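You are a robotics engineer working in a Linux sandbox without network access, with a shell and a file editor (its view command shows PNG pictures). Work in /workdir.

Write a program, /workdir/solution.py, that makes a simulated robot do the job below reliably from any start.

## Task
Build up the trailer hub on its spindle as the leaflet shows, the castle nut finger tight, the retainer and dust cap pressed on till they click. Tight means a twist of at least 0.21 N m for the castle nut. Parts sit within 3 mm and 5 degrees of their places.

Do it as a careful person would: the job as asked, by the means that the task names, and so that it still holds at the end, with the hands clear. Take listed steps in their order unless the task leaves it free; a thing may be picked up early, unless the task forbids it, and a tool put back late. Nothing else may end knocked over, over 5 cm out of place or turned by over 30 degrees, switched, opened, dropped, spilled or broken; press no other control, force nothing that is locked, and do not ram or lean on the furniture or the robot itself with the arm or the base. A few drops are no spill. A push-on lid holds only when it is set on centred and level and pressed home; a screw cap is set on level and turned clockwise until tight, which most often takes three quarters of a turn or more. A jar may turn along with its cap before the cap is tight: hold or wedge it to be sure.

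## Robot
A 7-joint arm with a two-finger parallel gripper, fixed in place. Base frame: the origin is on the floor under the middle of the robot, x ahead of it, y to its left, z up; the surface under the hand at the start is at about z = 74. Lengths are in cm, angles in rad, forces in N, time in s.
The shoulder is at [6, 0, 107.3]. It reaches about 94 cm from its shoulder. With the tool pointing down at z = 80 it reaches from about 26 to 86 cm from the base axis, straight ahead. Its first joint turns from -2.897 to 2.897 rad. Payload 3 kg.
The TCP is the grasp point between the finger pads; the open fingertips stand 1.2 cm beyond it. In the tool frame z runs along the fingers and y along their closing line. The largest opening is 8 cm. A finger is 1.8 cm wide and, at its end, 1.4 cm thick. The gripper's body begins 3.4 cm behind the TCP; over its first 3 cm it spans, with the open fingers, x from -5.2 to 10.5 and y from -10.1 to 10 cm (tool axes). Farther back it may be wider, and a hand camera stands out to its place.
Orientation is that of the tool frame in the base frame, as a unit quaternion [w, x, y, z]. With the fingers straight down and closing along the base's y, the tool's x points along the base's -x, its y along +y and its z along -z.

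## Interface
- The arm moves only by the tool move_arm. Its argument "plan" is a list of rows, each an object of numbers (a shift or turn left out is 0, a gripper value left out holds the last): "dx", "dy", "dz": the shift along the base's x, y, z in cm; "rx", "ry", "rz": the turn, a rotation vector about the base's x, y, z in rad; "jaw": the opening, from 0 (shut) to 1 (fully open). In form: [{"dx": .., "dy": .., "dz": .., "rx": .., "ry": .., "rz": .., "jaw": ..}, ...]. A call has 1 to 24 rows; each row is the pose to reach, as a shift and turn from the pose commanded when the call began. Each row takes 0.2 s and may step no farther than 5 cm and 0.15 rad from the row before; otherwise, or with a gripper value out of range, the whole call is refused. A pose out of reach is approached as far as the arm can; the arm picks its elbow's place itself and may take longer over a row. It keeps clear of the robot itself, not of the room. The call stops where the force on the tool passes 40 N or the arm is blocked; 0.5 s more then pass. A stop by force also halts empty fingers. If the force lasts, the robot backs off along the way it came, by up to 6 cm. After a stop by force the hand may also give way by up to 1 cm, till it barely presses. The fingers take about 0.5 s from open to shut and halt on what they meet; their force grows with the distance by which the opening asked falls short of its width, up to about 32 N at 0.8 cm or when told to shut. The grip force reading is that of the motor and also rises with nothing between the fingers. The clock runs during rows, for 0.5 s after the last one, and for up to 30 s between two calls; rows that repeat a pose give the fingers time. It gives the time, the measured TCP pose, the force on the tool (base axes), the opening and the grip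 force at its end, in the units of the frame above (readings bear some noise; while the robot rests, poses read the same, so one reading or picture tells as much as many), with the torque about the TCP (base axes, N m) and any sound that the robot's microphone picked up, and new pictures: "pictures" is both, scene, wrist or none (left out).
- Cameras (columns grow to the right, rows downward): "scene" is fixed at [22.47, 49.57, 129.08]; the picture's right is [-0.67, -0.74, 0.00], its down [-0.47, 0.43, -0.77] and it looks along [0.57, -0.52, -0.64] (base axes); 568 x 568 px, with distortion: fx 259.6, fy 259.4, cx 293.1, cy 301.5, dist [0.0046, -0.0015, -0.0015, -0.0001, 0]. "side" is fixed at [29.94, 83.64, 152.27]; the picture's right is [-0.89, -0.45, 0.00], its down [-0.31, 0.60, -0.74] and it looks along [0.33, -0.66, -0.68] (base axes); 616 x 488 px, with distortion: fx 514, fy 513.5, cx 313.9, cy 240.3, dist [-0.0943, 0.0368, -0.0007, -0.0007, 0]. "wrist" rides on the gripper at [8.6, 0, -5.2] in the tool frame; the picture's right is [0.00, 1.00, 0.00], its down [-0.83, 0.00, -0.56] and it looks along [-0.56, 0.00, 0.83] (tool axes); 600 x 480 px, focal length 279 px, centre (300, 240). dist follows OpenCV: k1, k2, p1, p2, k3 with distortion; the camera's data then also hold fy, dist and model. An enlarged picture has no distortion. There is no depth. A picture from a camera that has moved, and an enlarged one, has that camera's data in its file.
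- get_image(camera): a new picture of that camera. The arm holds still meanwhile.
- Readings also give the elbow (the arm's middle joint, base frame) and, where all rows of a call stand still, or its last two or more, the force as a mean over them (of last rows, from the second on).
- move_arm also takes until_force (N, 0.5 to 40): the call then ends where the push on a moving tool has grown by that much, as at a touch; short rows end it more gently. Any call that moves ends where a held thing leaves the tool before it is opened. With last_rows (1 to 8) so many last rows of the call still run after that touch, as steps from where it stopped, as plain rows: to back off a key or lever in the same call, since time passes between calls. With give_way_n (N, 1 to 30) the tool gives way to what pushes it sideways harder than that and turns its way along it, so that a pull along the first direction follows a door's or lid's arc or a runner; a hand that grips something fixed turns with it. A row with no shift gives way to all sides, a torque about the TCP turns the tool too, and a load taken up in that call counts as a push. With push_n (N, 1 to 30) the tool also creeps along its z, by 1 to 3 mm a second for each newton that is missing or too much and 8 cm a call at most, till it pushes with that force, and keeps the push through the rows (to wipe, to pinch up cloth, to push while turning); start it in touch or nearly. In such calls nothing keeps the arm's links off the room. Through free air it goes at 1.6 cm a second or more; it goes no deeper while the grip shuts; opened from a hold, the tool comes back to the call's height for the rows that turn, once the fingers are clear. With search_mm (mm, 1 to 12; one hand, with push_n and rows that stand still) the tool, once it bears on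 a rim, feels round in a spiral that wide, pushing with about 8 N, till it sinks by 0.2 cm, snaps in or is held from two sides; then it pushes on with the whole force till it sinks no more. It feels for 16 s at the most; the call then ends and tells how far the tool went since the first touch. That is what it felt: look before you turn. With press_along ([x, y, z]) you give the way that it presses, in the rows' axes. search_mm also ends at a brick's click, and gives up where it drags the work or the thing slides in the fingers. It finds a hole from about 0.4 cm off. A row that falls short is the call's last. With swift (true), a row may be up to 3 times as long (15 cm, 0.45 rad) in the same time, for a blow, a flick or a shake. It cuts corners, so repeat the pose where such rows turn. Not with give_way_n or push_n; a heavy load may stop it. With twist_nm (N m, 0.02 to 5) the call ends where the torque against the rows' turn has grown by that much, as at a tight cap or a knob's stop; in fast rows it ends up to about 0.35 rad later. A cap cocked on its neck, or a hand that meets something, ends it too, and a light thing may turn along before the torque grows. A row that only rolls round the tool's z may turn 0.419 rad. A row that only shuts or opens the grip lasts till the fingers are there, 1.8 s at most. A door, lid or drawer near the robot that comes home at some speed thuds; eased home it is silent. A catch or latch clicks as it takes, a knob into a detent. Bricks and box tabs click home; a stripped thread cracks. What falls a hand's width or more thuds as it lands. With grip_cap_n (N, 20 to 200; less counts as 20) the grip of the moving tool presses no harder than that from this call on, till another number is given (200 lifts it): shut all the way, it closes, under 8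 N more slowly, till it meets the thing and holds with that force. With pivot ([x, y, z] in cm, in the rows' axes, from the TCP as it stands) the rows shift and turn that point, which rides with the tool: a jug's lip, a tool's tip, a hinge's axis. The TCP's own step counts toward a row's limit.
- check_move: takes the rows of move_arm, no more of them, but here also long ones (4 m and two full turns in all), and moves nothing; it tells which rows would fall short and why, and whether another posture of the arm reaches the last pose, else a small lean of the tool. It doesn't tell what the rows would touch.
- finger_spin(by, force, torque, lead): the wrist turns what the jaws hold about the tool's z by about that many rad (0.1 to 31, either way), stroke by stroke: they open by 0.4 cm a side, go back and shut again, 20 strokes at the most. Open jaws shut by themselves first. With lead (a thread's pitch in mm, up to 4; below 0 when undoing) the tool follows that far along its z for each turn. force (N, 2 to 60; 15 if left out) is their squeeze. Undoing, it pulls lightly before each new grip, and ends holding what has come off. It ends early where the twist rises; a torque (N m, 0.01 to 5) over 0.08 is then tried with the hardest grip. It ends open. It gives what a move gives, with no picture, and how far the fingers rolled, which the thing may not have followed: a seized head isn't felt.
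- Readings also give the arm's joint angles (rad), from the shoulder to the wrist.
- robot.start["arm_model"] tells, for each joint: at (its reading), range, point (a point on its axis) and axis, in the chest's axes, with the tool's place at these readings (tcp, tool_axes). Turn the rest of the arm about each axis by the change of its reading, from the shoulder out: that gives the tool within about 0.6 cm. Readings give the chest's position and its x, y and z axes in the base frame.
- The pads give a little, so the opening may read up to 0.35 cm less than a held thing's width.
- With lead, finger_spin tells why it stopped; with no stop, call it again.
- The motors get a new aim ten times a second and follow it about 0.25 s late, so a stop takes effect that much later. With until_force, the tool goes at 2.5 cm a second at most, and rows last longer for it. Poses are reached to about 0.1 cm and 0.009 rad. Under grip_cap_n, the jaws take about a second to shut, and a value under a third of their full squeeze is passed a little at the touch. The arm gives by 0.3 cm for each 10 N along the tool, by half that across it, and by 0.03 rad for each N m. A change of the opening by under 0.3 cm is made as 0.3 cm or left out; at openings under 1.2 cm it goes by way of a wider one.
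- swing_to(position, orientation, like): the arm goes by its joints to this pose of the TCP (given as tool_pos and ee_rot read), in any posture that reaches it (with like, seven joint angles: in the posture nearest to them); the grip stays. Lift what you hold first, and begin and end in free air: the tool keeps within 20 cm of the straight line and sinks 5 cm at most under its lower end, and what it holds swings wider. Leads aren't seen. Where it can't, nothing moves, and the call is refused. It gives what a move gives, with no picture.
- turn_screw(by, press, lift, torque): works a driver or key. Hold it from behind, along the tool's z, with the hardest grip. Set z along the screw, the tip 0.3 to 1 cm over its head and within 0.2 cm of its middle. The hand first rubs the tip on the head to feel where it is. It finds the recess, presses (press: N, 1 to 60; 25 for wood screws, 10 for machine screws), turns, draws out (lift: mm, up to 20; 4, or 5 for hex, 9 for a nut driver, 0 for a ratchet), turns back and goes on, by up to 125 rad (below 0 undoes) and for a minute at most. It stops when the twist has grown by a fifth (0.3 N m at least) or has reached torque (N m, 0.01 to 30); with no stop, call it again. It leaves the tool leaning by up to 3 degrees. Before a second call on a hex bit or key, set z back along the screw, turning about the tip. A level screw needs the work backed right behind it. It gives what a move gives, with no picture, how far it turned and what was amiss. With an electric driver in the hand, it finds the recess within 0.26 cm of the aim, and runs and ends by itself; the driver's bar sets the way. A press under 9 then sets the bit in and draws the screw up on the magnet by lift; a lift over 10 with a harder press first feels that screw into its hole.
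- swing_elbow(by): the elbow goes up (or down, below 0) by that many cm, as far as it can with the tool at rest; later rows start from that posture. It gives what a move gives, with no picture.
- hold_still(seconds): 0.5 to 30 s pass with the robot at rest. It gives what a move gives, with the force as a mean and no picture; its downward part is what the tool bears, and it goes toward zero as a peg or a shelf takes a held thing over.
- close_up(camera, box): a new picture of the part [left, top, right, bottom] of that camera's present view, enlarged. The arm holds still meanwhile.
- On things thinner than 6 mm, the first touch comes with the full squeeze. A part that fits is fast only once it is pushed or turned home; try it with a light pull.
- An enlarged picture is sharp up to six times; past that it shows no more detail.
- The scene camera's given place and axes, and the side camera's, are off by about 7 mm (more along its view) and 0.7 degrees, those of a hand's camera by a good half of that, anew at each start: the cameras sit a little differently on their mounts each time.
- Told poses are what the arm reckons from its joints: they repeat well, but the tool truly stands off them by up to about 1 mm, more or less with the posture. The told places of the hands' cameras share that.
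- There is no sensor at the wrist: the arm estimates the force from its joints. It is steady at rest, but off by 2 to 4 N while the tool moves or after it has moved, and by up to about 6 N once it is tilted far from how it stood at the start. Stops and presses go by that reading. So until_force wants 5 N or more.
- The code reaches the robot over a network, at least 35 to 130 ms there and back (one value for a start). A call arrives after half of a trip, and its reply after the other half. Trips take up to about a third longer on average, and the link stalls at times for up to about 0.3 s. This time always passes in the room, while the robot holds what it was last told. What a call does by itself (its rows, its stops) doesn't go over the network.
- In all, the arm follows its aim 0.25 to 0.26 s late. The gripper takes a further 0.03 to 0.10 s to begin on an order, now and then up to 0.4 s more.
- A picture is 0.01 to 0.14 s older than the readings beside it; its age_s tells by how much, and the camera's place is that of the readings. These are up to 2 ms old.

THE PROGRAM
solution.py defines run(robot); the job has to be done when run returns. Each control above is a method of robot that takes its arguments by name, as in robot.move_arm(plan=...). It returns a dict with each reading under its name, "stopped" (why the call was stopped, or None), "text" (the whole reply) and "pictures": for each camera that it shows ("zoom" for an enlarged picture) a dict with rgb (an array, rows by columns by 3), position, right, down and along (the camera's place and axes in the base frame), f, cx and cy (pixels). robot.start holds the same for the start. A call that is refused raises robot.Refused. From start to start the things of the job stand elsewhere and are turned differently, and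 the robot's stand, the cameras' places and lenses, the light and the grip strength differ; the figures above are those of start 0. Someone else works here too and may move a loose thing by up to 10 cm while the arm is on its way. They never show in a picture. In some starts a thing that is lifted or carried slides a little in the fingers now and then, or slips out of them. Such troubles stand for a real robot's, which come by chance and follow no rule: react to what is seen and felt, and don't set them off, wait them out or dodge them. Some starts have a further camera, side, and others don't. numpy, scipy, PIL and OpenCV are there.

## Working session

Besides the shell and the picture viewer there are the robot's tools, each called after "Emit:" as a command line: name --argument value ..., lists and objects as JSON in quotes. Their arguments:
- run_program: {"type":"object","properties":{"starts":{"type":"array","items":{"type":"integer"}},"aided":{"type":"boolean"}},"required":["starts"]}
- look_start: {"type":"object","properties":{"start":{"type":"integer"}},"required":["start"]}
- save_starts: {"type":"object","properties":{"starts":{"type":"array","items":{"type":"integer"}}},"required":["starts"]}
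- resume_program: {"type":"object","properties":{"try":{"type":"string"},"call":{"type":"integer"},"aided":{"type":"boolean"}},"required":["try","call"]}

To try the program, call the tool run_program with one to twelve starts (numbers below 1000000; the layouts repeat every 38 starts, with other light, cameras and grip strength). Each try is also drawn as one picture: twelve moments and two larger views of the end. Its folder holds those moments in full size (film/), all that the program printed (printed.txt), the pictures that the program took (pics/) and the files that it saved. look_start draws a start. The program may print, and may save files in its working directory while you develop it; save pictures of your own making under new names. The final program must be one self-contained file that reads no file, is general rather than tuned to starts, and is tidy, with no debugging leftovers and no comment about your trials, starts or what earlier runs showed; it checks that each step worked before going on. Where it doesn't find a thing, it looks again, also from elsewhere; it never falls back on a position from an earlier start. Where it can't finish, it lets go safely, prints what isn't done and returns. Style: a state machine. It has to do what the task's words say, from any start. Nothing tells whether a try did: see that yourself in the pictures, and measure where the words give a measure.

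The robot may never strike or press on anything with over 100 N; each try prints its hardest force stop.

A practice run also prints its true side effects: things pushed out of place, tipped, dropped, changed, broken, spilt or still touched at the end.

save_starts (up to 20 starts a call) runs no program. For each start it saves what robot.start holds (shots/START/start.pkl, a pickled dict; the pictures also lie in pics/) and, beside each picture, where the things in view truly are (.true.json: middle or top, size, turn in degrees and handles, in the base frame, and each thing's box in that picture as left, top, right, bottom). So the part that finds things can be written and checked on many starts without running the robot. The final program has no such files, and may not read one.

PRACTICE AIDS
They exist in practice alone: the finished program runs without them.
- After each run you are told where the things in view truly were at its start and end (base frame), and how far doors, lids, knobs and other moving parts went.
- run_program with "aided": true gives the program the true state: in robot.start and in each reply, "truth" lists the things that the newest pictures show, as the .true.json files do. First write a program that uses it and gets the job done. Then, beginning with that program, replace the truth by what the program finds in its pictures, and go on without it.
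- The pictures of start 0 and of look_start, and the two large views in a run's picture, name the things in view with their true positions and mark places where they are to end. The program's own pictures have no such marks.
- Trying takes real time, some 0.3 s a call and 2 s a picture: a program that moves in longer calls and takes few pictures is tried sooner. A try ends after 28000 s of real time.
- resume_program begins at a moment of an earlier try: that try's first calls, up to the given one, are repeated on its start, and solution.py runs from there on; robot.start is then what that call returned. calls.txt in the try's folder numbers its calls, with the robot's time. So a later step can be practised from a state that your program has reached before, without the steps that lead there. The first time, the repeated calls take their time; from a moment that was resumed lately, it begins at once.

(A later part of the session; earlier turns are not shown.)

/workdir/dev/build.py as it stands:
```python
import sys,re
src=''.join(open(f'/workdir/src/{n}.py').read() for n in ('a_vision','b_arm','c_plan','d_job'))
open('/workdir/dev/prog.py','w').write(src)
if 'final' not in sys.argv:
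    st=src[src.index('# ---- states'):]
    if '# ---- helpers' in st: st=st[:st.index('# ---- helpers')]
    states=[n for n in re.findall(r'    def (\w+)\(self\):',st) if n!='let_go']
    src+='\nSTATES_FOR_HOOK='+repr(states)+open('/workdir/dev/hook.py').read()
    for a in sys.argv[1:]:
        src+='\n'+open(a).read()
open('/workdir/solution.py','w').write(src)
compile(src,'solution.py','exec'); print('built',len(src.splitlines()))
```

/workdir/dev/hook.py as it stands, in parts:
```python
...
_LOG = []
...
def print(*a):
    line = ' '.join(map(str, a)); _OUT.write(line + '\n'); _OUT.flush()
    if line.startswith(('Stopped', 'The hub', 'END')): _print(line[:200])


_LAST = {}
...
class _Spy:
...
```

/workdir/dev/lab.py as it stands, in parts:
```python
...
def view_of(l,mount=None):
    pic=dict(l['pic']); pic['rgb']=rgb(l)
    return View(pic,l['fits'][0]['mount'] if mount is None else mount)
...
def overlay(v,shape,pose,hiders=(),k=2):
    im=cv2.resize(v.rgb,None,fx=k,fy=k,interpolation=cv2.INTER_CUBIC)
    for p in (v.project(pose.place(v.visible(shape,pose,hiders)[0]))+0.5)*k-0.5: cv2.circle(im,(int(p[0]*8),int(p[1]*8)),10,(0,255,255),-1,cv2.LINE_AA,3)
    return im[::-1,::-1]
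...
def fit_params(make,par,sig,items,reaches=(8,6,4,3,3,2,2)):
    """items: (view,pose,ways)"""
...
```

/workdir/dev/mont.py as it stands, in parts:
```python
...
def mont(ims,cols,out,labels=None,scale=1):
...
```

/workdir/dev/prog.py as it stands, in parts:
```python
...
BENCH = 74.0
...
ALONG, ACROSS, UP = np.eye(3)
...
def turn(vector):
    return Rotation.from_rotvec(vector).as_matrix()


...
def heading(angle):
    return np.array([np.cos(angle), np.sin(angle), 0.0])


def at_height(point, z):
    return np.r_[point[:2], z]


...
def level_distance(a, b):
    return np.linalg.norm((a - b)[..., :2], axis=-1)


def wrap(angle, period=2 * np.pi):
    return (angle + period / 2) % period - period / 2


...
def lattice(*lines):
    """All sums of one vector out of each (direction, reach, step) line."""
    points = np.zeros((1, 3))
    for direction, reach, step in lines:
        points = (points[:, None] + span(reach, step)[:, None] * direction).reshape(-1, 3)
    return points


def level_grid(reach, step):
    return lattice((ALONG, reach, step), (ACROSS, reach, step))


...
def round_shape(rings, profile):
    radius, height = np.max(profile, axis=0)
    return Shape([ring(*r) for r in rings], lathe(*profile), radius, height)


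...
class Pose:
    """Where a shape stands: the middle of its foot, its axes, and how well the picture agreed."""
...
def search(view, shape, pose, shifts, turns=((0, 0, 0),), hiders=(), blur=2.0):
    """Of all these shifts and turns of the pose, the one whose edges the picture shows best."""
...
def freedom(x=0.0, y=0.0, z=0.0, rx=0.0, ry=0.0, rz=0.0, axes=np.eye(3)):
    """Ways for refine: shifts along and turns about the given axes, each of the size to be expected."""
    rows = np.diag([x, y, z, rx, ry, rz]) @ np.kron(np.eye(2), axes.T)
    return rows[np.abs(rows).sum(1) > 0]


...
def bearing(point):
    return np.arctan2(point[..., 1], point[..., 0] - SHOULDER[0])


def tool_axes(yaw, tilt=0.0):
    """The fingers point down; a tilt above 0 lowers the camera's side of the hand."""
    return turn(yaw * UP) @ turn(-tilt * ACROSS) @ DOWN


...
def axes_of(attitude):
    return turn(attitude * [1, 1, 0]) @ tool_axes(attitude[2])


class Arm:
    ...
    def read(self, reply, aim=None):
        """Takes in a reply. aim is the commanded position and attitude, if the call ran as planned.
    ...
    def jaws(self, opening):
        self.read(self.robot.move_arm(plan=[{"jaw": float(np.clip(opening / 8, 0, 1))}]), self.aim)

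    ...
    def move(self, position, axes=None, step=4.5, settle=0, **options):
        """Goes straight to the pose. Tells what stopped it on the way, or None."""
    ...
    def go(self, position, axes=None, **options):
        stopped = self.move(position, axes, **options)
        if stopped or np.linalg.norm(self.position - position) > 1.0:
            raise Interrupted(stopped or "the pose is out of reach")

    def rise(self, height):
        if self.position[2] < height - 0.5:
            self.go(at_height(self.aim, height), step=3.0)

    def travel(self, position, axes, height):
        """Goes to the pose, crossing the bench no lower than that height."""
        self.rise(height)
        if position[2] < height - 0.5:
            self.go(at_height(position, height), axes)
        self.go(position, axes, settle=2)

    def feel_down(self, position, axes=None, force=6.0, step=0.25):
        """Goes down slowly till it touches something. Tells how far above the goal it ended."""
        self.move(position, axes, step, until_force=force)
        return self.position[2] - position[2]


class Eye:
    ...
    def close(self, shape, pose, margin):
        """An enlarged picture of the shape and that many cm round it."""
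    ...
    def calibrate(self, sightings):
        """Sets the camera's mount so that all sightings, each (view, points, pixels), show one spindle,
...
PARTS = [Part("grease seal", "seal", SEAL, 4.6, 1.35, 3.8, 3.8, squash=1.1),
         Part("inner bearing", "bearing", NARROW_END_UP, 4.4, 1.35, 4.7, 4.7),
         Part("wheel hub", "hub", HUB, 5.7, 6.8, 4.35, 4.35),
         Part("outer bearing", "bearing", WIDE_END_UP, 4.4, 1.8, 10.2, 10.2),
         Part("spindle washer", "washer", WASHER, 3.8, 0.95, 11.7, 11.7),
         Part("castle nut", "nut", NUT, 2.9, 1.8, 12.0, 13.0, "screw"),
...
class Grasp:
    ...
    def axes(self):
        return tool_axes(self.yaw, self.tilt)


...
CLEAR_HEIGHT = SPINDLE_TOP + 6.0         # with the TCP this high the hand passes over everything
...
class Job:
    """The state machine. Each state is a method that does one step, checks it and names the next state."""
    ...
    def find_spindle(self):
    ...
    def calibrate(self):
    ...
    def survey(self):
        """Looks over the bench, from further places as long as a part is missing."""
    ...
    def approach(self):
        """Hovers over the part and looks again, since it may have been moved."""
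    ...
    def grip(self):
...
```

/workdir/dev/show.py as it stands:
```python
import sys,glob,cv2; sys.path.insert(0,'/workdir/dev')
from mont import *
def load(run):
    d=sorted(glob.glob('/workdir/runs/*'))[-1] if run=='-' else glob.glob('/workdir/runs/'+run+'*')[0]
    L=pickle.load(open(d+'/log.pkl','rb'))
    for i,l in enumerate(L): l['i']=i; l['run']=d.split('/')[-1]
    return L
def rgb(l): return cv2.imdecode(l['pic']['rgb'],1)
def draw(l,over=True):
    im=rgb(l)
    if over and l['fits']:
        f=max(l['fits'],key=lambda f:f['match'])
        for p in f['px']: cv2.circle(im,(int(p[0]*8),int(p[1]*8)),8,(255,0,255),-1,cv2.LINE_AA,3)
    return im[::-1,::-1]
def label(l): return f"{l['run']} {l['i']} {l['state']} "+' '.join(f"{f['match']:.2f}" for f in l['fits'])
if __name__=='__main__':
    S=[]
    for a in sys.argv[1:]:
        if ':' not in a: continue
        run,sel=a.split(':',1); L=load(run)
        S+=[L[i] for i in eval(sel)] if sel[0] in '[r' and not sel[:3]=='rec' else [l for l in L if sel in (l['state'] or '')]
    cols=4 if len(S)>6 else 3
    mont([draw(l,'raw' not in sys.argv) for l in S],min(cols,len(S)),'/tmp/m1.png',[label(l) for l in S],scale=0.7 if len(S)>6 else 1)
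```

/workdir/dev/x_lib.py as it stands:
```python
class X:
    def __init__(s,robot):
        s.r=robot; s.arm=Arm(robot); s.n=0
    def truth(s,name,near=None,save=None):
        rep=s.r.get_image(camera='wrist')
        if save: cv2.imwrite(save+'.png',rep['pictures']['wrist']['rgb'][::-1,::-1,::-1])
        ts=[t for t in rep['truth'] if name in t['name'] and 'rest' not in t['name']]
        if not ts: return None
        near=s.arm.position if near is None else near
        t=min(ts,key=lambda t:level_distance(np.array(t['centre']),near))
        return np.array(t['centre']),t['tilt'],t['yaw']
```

```bash
cd /workdir && cat > dev/o_t.py <<'E'
def run(robot):
    x=X(robot); a=x.arm
    p0=a.position.copy(); ax=axes_of(a.aim[3:])
    def stuck():
        h=x.truth('wheel hub')[0]; a.jaws(7.7); g=x.truth('wheel hub')[0]
        return float(np.linalg.norm(g-h).round(1))
    a.move(p0+2*UP); a.move(p0+2*UP,turn(np.radians(40)*UP)@ax)
    for dz in (-0.5,-0.4,-0.6,0):
      out=[]
      for k in np.arange(36,70,2.1):
        a.move(p0+dz*UP,turn(np.radians(k)*UP)@ax,settle=1)
        a.jaws(0); t=x.truth('wheel hub'); rel=np.degrees(np.arctan2(a.axes[1,1],a.axes[0,1]))-t[2]
        op=a.opening; s=stuck(); out.append((round((rel+45)%90-45),s))
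        if s>0.4: break
      _print(dz,a.position[2],' '.join(f'{r}:{s:g}' for r,s in out))
      if s>0.4: break
E
python dev/build.py dev/x_lib.py dev/o_t.py
```

```text
built 1180
```

Emit:
resume_program --try "027_start38" --call 79 --aided true

```text
start 38: the program ran to its end; ended at 378 s after 410 calls; force stops 6, the hardest at 58 N; side effects: none; picture: runs/037_start38/film.png
truly, at the start (base frame, cm): grease seal middle [65.9, 40.1, 74.4], turned -76.0 degrees; taper bearing middle [54.8, 38.3, 74.7], turned -135.0 degrees; wheel hub middle [78.3, 21.4, 78.0], turned 174.0 degrees; taper bearing middle [53.0, 20.4, 74.8], turned 64.0 degrees; spindle washer middle [68.8, 8.3, 75.7], turned 73.0 degrees; castle nut middle [72.1, 47.2, 74.9], turned 79.0 degrees; nut retainer middle [51.6, 10.5, 74.5], turned 12.0 degrees; dust cap middle [79.3, 34.3, 75.6], turned 13.0 degrees
truly, at the end (base frame, cm): grease seal middle [68.0, 25.0, 78.2], turned -120.0 degrees; taper bearing middle [68.0, 25.0, 79.5], turned -157.0 degrees; wheel hub middle [78.9, 17.7, 78.0], turned -171.0 degrees; taper bearing middle [53.0, 20.4, 74.8], turned 64.0 degrees; spindle washer middle [68.8, 8.3, 75.7], turned 73.0 degrees; castle nut middle [72.1, 47.2, 74.9], turned 79.0 degrees; nut retainer middle [51.6, 10.5, 74.5], turned 12.0 degrees; dust cap middle [79.3, 34.3, 75.6], turned 13.0 degrees; washer rest middle [68.8, 8.3, 74.8], turned -17.0 degrees; leaflet middle [100.6, 30.0, 87.3], turned -90.0 degrees
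-0.5 80.31 -16:0 -13:0.1 -12:0.1 -10:0 -9:0 -5:0.1 -3:0 -3:0 3:0 4:0 6:0 9:0 11:0 12:0 15:0 17:0 19:0
-0.4 80.4 -14:0 -12:0 -10:0 -8:0 -7:0 -4:0.1 -2:0 4:0.1 2:0 4:0 7:0 9:0 11:0 14:0.1 16:0 18:0 20:0.1
-0.6 80.25 -13:0.1 -10:0 -9:0 -8:0 -6:0 -3:0 -1:0.1 0:0 6:0 7:0 10:0 11:0 14:0 15:0 18:0 20:0 22:0
0 80.83 -12:0.1 -9:0 -9:0 -6:0.1 -4:0 -2:0 2:0.2 3:0.1 4:0 4:0 4:0 4:0 5:0 -10:0 -6:0 -2:0 2:0
```

```bash
cd /workdir && cat > dev/o_flip.py <<'E'
def run(robot):
    spy=_Spy(robot); job=Job(spy); a=job.arm
    job.find_spindle(); job.calibrate(); job.survey()
    def truth(name,near):
        rep=robot.get_image(camera='wrist')
        ts=[t for t in rep['truth'] if name in t['name'] and 'rest' not in t['name']]
        if not ts: return None,None,None
        t=min(ts,key=lambda t:level_distance(np.array(t['centre']),near)); return np.array(t['centre']),t['tilt'],t['yaw']
    S=np.array([58,-14,BENCH]); Y=bearing(S)
    def pics(part,c,tag):
        _LAST['state']=tag+' '+part.name
        for dz,back,dy in ((36,10,0),(8,0,0),(8,0,1.3),(8,0,-1.3),(8,0,2.6),(3.5,0,0)):
            a.travel(at_height(c-back*heading(Y),BENCH+dz),tool_axes(Y+dy),BENCH+8 if dz>5 else 0)
            job.eye.close(part.shape,Pose(c-part.shape.height/2*UP),1.5); _LOG[-1]['mount']=job.eye.mount.copy(); _LOG[-1]['Y']=Y
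    try:
      for n,(k,name) in enumerate(PICK):
        part=PARTS[k]; job.part=part; job.approach(); st=job.grip(); g=job.grasp
        dy=wrap(g.yaw-bearing(a.position)); 
        a.travel(at_height(S,BENCH+5),tool_axes(Y,g.tilt),CLEAR_HEIGHT); a.feel_down(at_height(S,BENCH+1),force=5); a.jaws(min(8,part.width+2.3)); a.rise(BENCH+8)
        out=[]
        for stroke in range(4):
            c,tilt,yaw=truth(name,S); out.append(f'{tilt}@{(c-S).round(1)}')
            if stroke in (1,2): pics(part,c,f'stroke{stroke}')
            side=45<tilt<135; t0=0.5 if not side else 0.25
            shift=0 if side else ((0.9-0.25)*np.cos(t0)-1.2*np.sin(t0))
            goal=c+shift*heading(Y); goal[2]=max(c[2],BENCH+1.2*np.cos(t0)+0.9*np.sin(t0)-0.2)
            a.jaws(min(8,part.width+2.3)); a.travel(goal+3*UP,tool_axes(Y,t0),BENCH+8); a.feel_down(goal,force=5); z0=a.position[2]-BENCH; a.jaws(part.width-part.squash if part.squash else 0); op=a.opening
            a.go(a.position+4*UP,step=1); a.go(at_height(S,BENCH+6),tool_axes(Y,-1.0),settle=1)
            mid=truth(name,S)
            a.feel_down(at_height(S,BENCH+1.5),force=5); z1=a.position[2]-BENCH; low=truth(name,S)
            a.jaws(min(8,part.width+2.3)); a.go(a.position-4*a.axes[:,2],step=1); a.go(at_height(a.position,BENCH+9),tool_axes(Y))
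            out.append(f'(z{z0:.1f} op{op} held {mid[1]} z{z1:.1f} {low[1]} c{low[0][2]-BENCH:.1f})')
        c,tilt,yaw=truth(name,S); out.append(f'{tilt}@{(c-S).round(1)}'); _print(part.name,' '.join(out))
        a.travel(at_height(c,BENCH+4),tool_axes(Y),BENCH+8); a.feel_down(at_height(c,BENCH+1.3),force=5); a.jaws(0)
        a.travel(np.array([40+8*n,-38,BENCH+1.8]),tool_axes(Y),BENCH+8); a.jaws(8); a.rise(CLEAR_HEIGHT); job.todo.remove(part); job.held=None
    finally: _pk.dump(_LOG,open('log.pkl','wb'))
PICK=[(6,'retainer'),(5,'castle'),(7,'cap'),(1,'bearing'),(0,'seal')]
Job.fitted=property(lambda s:[])
E
python dev/build.py dev/o_flip.py
```

```text
built 1190
```

Emit:
run_program --starts '[0]' --aided true

```text
start 0: the program crashed; ended at 247 s after 154 calls; force stops 0; side effects: none; picture: runs/038_start0/film.png
truly, at the start (base frame, cm): grease seal middle [65.9, 40.1, 74.4], turned -76.0 degrees; taper bearing middle [54.8, 38.3, 74.7], turned -135.0 degrees; wheel hub middle [78.3, 21.4, 78.0], turned 174.0 degrees; taper bearing middle [53.0, 20.4, 74.8], turned 64.0 degrees; spindle washer middle [68.8, 8.2, 75.7], turned 73.0 degrees; castle nut middle [72.2, 47.2, 74.9], turned 79.0 degrees; nut retainer middle [51.6, 10.5, 74.5], turned 12.0 degrees; dust cap middle [79.3, 34.3, 75.6], turned 13.0 degrees
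truly, at the end (base frame, cm): 
nut retainer 0@[0.  0.  0.5] (z1.5 op3.21 held 86 z1.9 86 c1.8) 180@[1.3 0.  0.5] (z1.5 op3.12 held 94 z1.9 94 c1.8) 90@[-1.  -0.2  1.6] (z1.6 op3.16 held 18 z1.9 19 c1.9) 0@[ 0.2 -0.1  0.5] (z1.5 op3.16 held 86 z2.0 86 c1.8) 180@[ 1.5 -0.9  0.5]
Traceback (most recent call last):
  File "solution.py", line 1174, in run
    c,tilt,yaw=truth(name,S); out.append(f'{tilt}@{(c-S).round(1)}')
                                                    ~^~
TypeError: unsupported operand type(s) for -: 'NoneType' and 'float'
```

View /workdir/runs/038_start0/film.png

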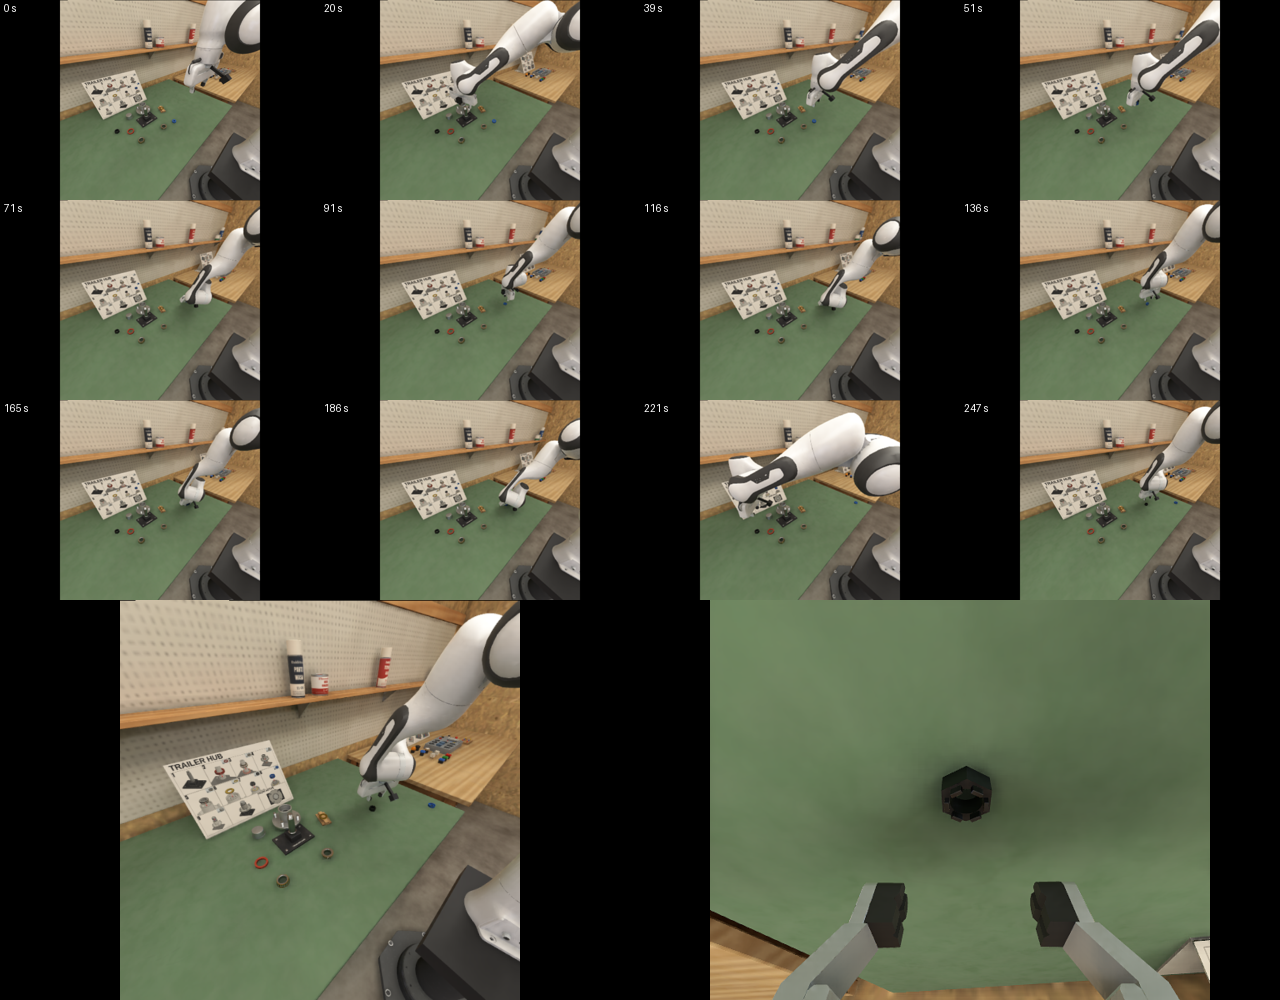

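```bash
cd /workdir && tail -12 runs/038_start0/dev.txt | cut -c1-200; grep -n "grasp" runs/038_start0/dev.txt
```

```text
      50 move_arm {'until_force': 5} p [58.01, -14.0, 75.94] F [1.7, 0.0, -1.6] op 3.21 {"row 18: touch; the commanded pose now lies on the row's line, as far
      71 move_arm {'until_force': 5} p [59.31, -13.95, 75.54] F [1.6, 0.0, 1.6] op 5.6 {"row 12: touch; the commanded pose now lies on the row's line, as far
      75 move_arm {'until_force': 5} p [58.02, -14.13, 75.91] F [-0.7, 1.2, 2.5] op 3.12 {"row 18: touch; the commanded pose now lies on the row's line, as far
      100 move_arm {'until_force': 5} p [58.0, -14.09, 75.92] F [1.2, 0.0, -2.2] op 3.16 {"row 19: touch; the commanded pose now lies on the row's line, as far
      107 move_arm {'until_force': 5} p [58.16, -14.11, 75.53] F [-0.7, 0.1, 1.0] op 5.54 {"row 12: touch; the commanded pose now lies on the row's line, as far
      111 move_arm {'until_force': 5} p [58.03, -14.04, 75.97] F [2.6, -0.3, -2.3] op 3.16 {"row 19: touch; the commanded pose now lies on the row's line, as far
[123] t=215.2 approach castle nut p [ 39.98 -37.96  93.09] op 7.99
    fit[31] NUT [72.18 47.2  73.99] tilt 0.0 m 0.96 s 0.44 
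    grasp yaw 0.23 tilt 0.12 shift [-0.  -0.   1.8] room 2.1
[128] t=223.4 grip castle nut p [72.22 47.26 82.77] op 4.9
    fit[32] NUT [72.17 47.19 73.95] tilt 0.0 m 0.91 s 0.40 
      138 move_arm {'until_force': 5} p [57.99, -13.98, 75.71] F [0.6, 0.1, 2.2] op 2.81 {"row 16: touch; the commanded pose now lies on the row's line, as far
25:    grasp yaw 0.00 tilt 0.0 shift [-0.   -0.    1.35] room 2.9
38:    grasp yaw 0.23 tilt 0.12 shift [-0.  -0.   1.8] room 2.1
```

```bash
cd /workdir && python - <<'E'
s=open('dev/o_flip.py').read()
s=s.replace("rep=robot.get_image(camera='wrist')\n","rep=robot.get_image(camera='side')\n        if not any(name in t['name'] for t in rep['truth']): rep=robot.get_image(camera='wrist')\n        if not any(name in t['name'] for t in rep['truth']): rep=robot.get_image(camera='scene')\n")
s=s.replace("if stroke in (1,2): pics(part,c,f'stroke{stroke}')","kind=round(tilt/90)\n            if kind and (k,kind) not in DONE: DONE.add((k,kind)); pics(part,c,f'rest{kind}')")
s=s.replace("PICK=[(6,'retainer'),","DONE=set()\nPICK=[").replace("S=np.array([58,-14,BENCH])","S=np.array([58,-8,BENCH])").replace("[40+8*n,-38,","[42+8*n,-30,")
s=s.replace("{mid[1]} z{z1:.1f} {low[1]} c{low[0][2]-BENCH:.1f})","{mid[1]} z{z1:.1f} {low[1]} c{(low[0][2] if low[1] else 0)-BENCH:.1f})")
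open('dev/o_flip.py','w').write(s)
E
python dev/build.py dev/o_flip.py
```

```text
built 1194
```

Emit:
run_program --starts '[0]' --aided true

```text
start 0: the program crashed; ended at 452 s after 280 calls; force stops 0; side effects: none; picture: runs/039_start0/film.png
truly, at the start (base frame, cm): grease seal middle [65.9, 40.1, 74.4], turned -76.0 degrees; taper bearing middle [54.8, 38.3, 74.7], turned -135.0 degrees; wheel hub middle [78.3, 21.4, 78.0], turned 174.0 degrees; taper bearing middle [53.0, 20.4, 74.8], turned 64.0 degrees; spindle washer middle [68.8, 8.2, 75.7], turned 73.0 degrees; castle nut middle [72.2, 47.2, 74.9], turned 79.0 degrees; nut retainer middle [51.6, 10.5, 74.5], turned 12.0 degrees; dust cap middle [79.3, 34.3, 75.6], turned 13.0 degrees
truly, at the end (base frame, cm): 
castle nut 0@[0.  0.  0.9] (z1.5 op2.81 held 86 z2.0 86 c1.9) 90@[-0.6 -0.8  1.4] (z1.4 op3.23 held 162 z2.0 161 c1.9) 180@[0.6 0.  0.9] (z1.5 op3.23 held 95 z1.9 95 c1.8) 90@[-0.4  0.   1.4] (z1.4 op3.22 held 19 z2.0 19 c2.0) 0@[ 0.3 -0.1  0.9]
dust cap 0@[0.2 0.  1.6] (z1.6 op5.07 held 86 z2.7 87 c2.7) 97@[0.6 0.3 2.5] (z2.5 op4.98 held 167 z2.1 169 c2.0) 180@[ 0.5 -0.2  1.6] (z1.6 op4.63 held 95 z2.5 95 c2.5) 97@[ 0.1 -0.1  2.5] (z2.5 op5.04 held 25 z2.3 13 c2.4) 0@[ 1.1 -0.2  1.6]
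Traceback (most recent call last):
  File "solution.py", line 1176, in run
    c,tilt,yaw=truth(name,S); out.append(f'{tilt}@{(c-S).round(1)}')
                                                    ~^~
TypeError: unsupported operand type(s) for -: 'NoneType' and 'float'
```

View /workdir/runs/039_start0/film.png

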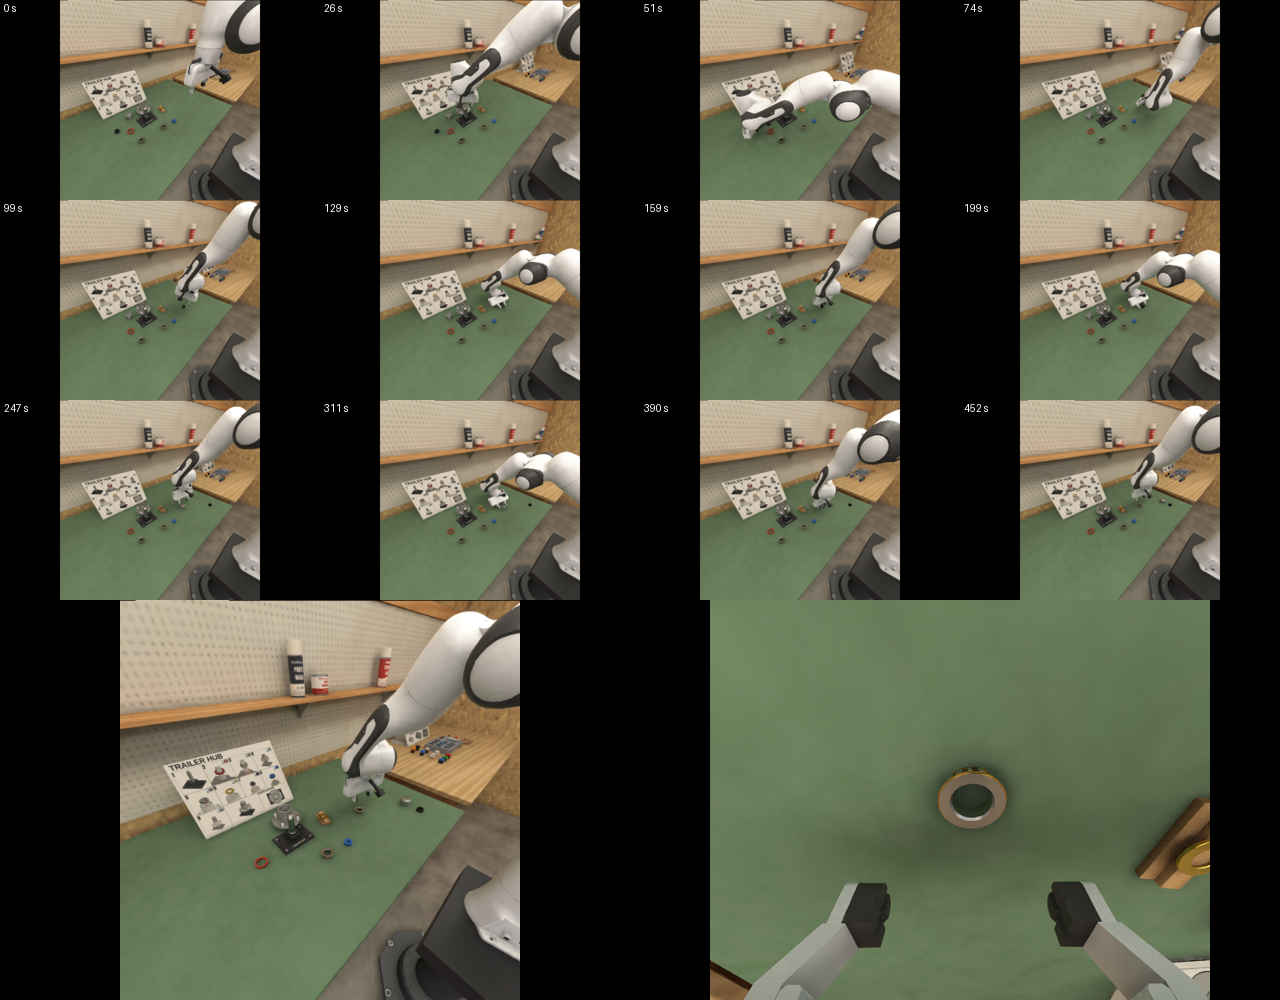

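```bash
cd /workdir && tail -6 runs/039_start0/dev.txt | cut -c1-200; cat > dev/t.py <<'E'
from lab import *
S=[]
for run in ('038_start0','039_start0'):
    L=load(run); R=[l for l in L if 'Y' in l]
    print([(l['i'],l['state']) for l in R[::6]])
    for k in range(0,len(R),6): S+=[R[k],R[k+1],R[k+2],R[k+5]]
mont([((draw(l)/255.)**0.7*255).astype('uint8') for l in S],6,'/tmp/m1.png',[label(l) for l in S],scale=0.52)
E
python dev/t.py
```

```text
    grasp yaw 0.00 tilt 0.0 shift [-0.   -0.    1.35] room 4.0
[225] t=406.8 grip inner bearing p [54.86 38.34 82.36] op 6.4
    fit[46] NARROW_END_UP [54.78 38.31 73.96] tilt 0.0 m 0.97 s 0.65 err [-0.02  0.01  0.01] true tilt 0
      235 move_arm {'until_force': 5} p [58.07, -7.99, 75.28] F [-0.4, -1.0, 3.2] op 4.28 {"row 17: touch; the commanded pose now lies on the row's line, as far
      241 move_arm {'until_force': 5} p [58.02, -8.02, 75.53] F [-0.5, -0.4, -0.1] op 6.68 {"row 12: touch; the commanded pose now lies on the row's line, as far
      245 move_arm {'until_force': 5} p [57.95, -8.0, 76.31] F [1.2, -0.9, -0.1] op 4.26 {"row 18: touch; the commanded pose now lies on the row's line, as far
[(19, 'stroke1 nut retainer'), (25, 'stroke2 nut retainer')]
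[(19, 'rest1 castle nut'), (25, 'rest2 castle nut'), (33, 'rest1 dust cap'), (39, 'rest2 dust cap')]
```

View /tmp/m1.png

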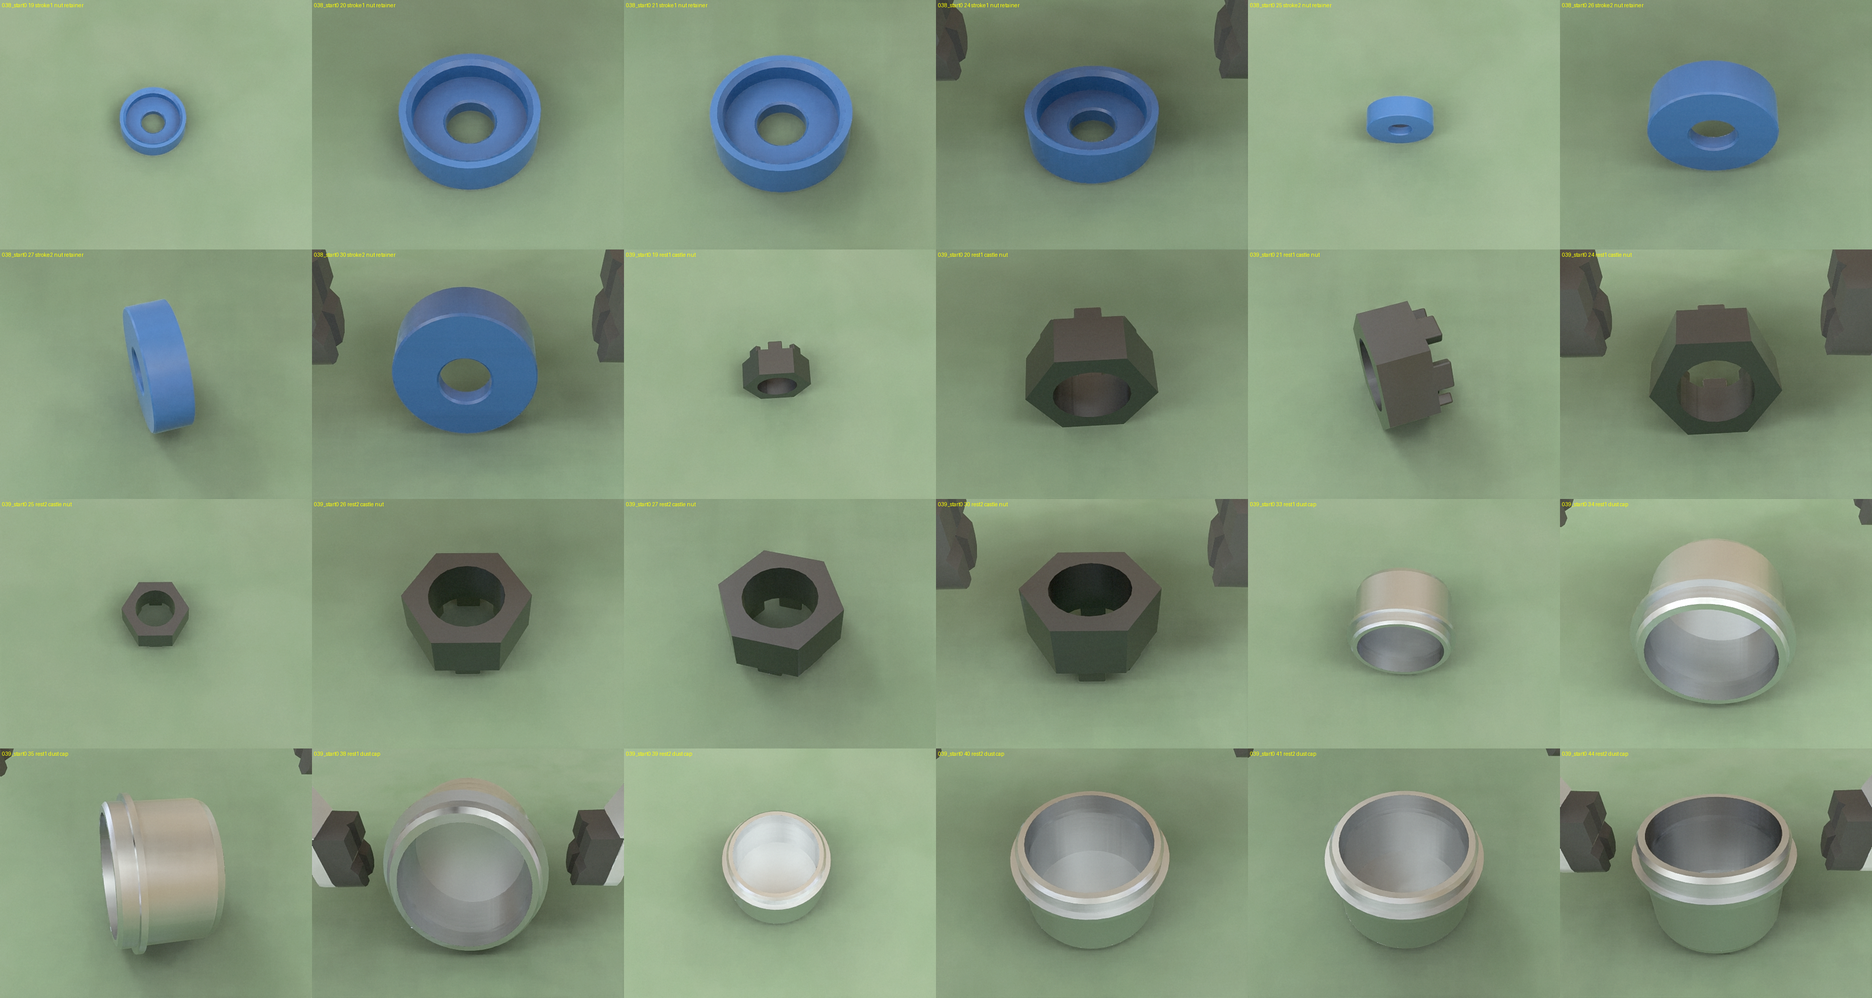

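```bash
cd /workdir && cat > dev/t.py <<'E'
from lab import *
def items_of(run,i0,shape,h,name,centre=None):
    L=load(run); out=[]
    for l in L[i0:i0+6]:
        ts=[t for t in (l['truth'] or []) if name in t['name']]
        if ts: centre=np.array(ts[0]['centre'])
    for l in L[i0:i0+6]:
        v=view_of(l,l['mount']); P=Pose(at_height(centre,BENCH+h),turn(np.pi*ALONG))
        P=search(v,shape,P,level_grid(0.3,0.03),blur=2.5); out.append((v,P,freedom(0.1,0.1,0.03)))
    return out
ims=[]
RP=[(1.33,0),(1.63,0),(1.63,1.04),(0.6,1.04),(0.6,0.66),(1.33,0.66)]
CP=[(2.0,0),(2.2,0),(2.3,0.15),(2.3,0.75),(2.56,0.75),(2.56,0.95),(2.3,0.95),(2.3,3.0),(2.2,3.26),(0,3.3),(0,3.0),(2.0,3.0)]
for run,i0,prof,par,name,c in (('038_start0',19,RP,[1.626,0.05,1.43,0.0,1.33,0.13,0.62,0.66,1.625,0.99],'retainer',np.array([59.3,-14,0])),
                             ('039_start0',39,CP,[2.0,0.0,2.17,0.0,2.29,0.13,2.55,0.75,2.55,0.95,2.3,3.0],'cap',np.array([58.5,-8.2,0]))):
    make=lambda p:round_shape(np.reshape(p,(-1,2)),prof)
    it=items_of(run,i0,make(par),make(par).height,name,c)
    par,poses,m,(R,C)=fit_params(make,par,[0.1]*len(par),it,reaches=(6,4,3,3,2,2)); print(par.reshape(-1,2).round(3).tolist(),[float(x) for x in m])
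    print([round(float(np.mean(np.concatenate([np.abs(r[c[0]//64==k])<1.5 for r,c in zip(R,C)]))),2) for k in range(len(par)//2)])
    ims+=[overlay(it[k][0],make(par),poses[k],k=1) for k in (1,3,5)]
mont(ims,3,'/tmp/m1.png')
E
python dev/t.py
```

```text
[[1.642, 0.09], [1.474, 0.091], [1.359, 0.212], [0.594, 0.706], [1.639, 1.048]] [0.96, 0.96, 0.94, 0.97, 0.96, 0.97]
[0.99, 1.0, 1.0, 0.96, 0.96]
[[2.054, 0.088], [2.135, -0.049], [2.259, 0.085], [2.602, 0.688], [2.602, 0.688], [2.351, 3.002]] [0.81, 0.89, 0.88, 0.86, 0.87, 0.34]
[0.99, 0.8, 0.97, 0.97, 0.97, 0.95]
```

View /tmp/m1.png

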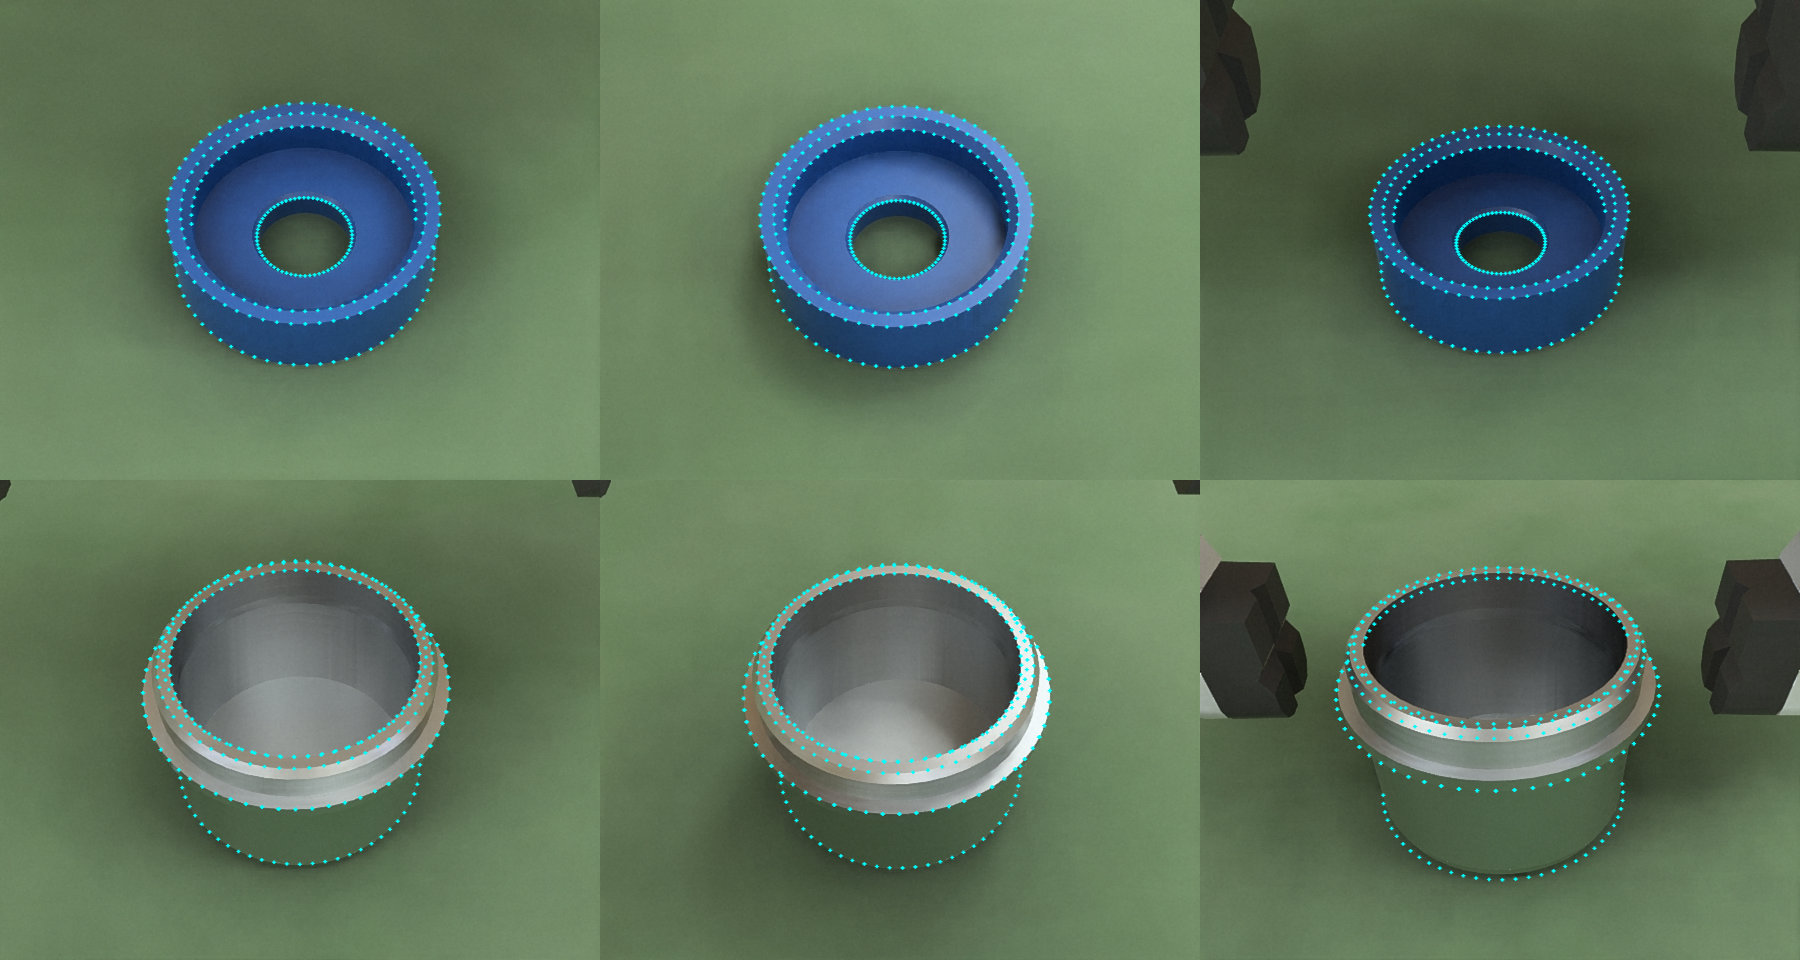

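```bash
cd /workdir && python - <<'E'
s=open('dev/t.py').read()
s=s[:s.index('for run,i0,prof')]+'''
for run,i0,prof,par,fixed,name,c in (('038_start0',19,RP,[1.46,0.02,1.345,0.15,0.59,0.65,1.33,0.63],[1.626,0.05,1.625,0.99],'retainer',np.array([59.3,-14,0])),
                             ('039_start0',39,CP,[2.0,0.0,2.15,0.0,2.3,0.15,2.3,0.75,2.55,0.95],[2.55,0.75,2.304,3.005],'cap',np.array([58.5,-8.2,0]))):
    make=lambda p:round_shape(np.reshape(np.r_[p,fixed],(-1,2)),prof)
    it=items_of(run,i0,make(par),make(par).height,name,c)
    it=[(v,search(v,make(par),P,lattice((ALONG,.15,.03),(ACROSS,.15,.03),(UP,.15,.03))),freedom(.1,.1,.1)) for v,P,_ in it]
    par,poses,m,(R,C)=fit_params(make,par,[0.1]*len(par),it,reaches=(5,4,3,3,2,2)); print(par.reshape(-1,2).round(3).tolist(),[float(x) for x in m],[round(float(p.foot[2]),2) for p in poses])
    print([round(float(np.mean(np.concatenate([np.abs(r[c[0]//64==k])<1.5 for r,c in zip(R,C)]))),2) for k in range(len(par)//2+2)])
    ims+=[overlay(it[k][0],make(par),poses[k],k=1) for k in (1,3,5)]
mont(ims[3:],3,'/tmp/m1.png')
'''
open('dev/t.py','w').write(s)
E
python dev/t.py
```

```text
[[1.46, 0.05], [1.346, 0.171], [0.588, 0.659], [1.351, 0.605]] [0.96, 0.96, 0.95, 0.97, 0.97, 0.97] [75.42, 75.11, 75.12, 75.07, 75.11, 75.04]
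[1.0, 1.0, 0.96, 0.99, 0.99, 0.97]
[[2.009, 0.158], [2.213, 0.159], [2.32, 0.286], [2.322, 0.741], [2.554, 0.938]] [0.81, 0.91, 0.88, 0.84, 0.88, 0.91] [78.13, 77.55, 77.59, 77.55, 77.57, 77.47]
[1.0, 1.0, 0.92, 0.93, 0.81, 0.99, 0.97]
```

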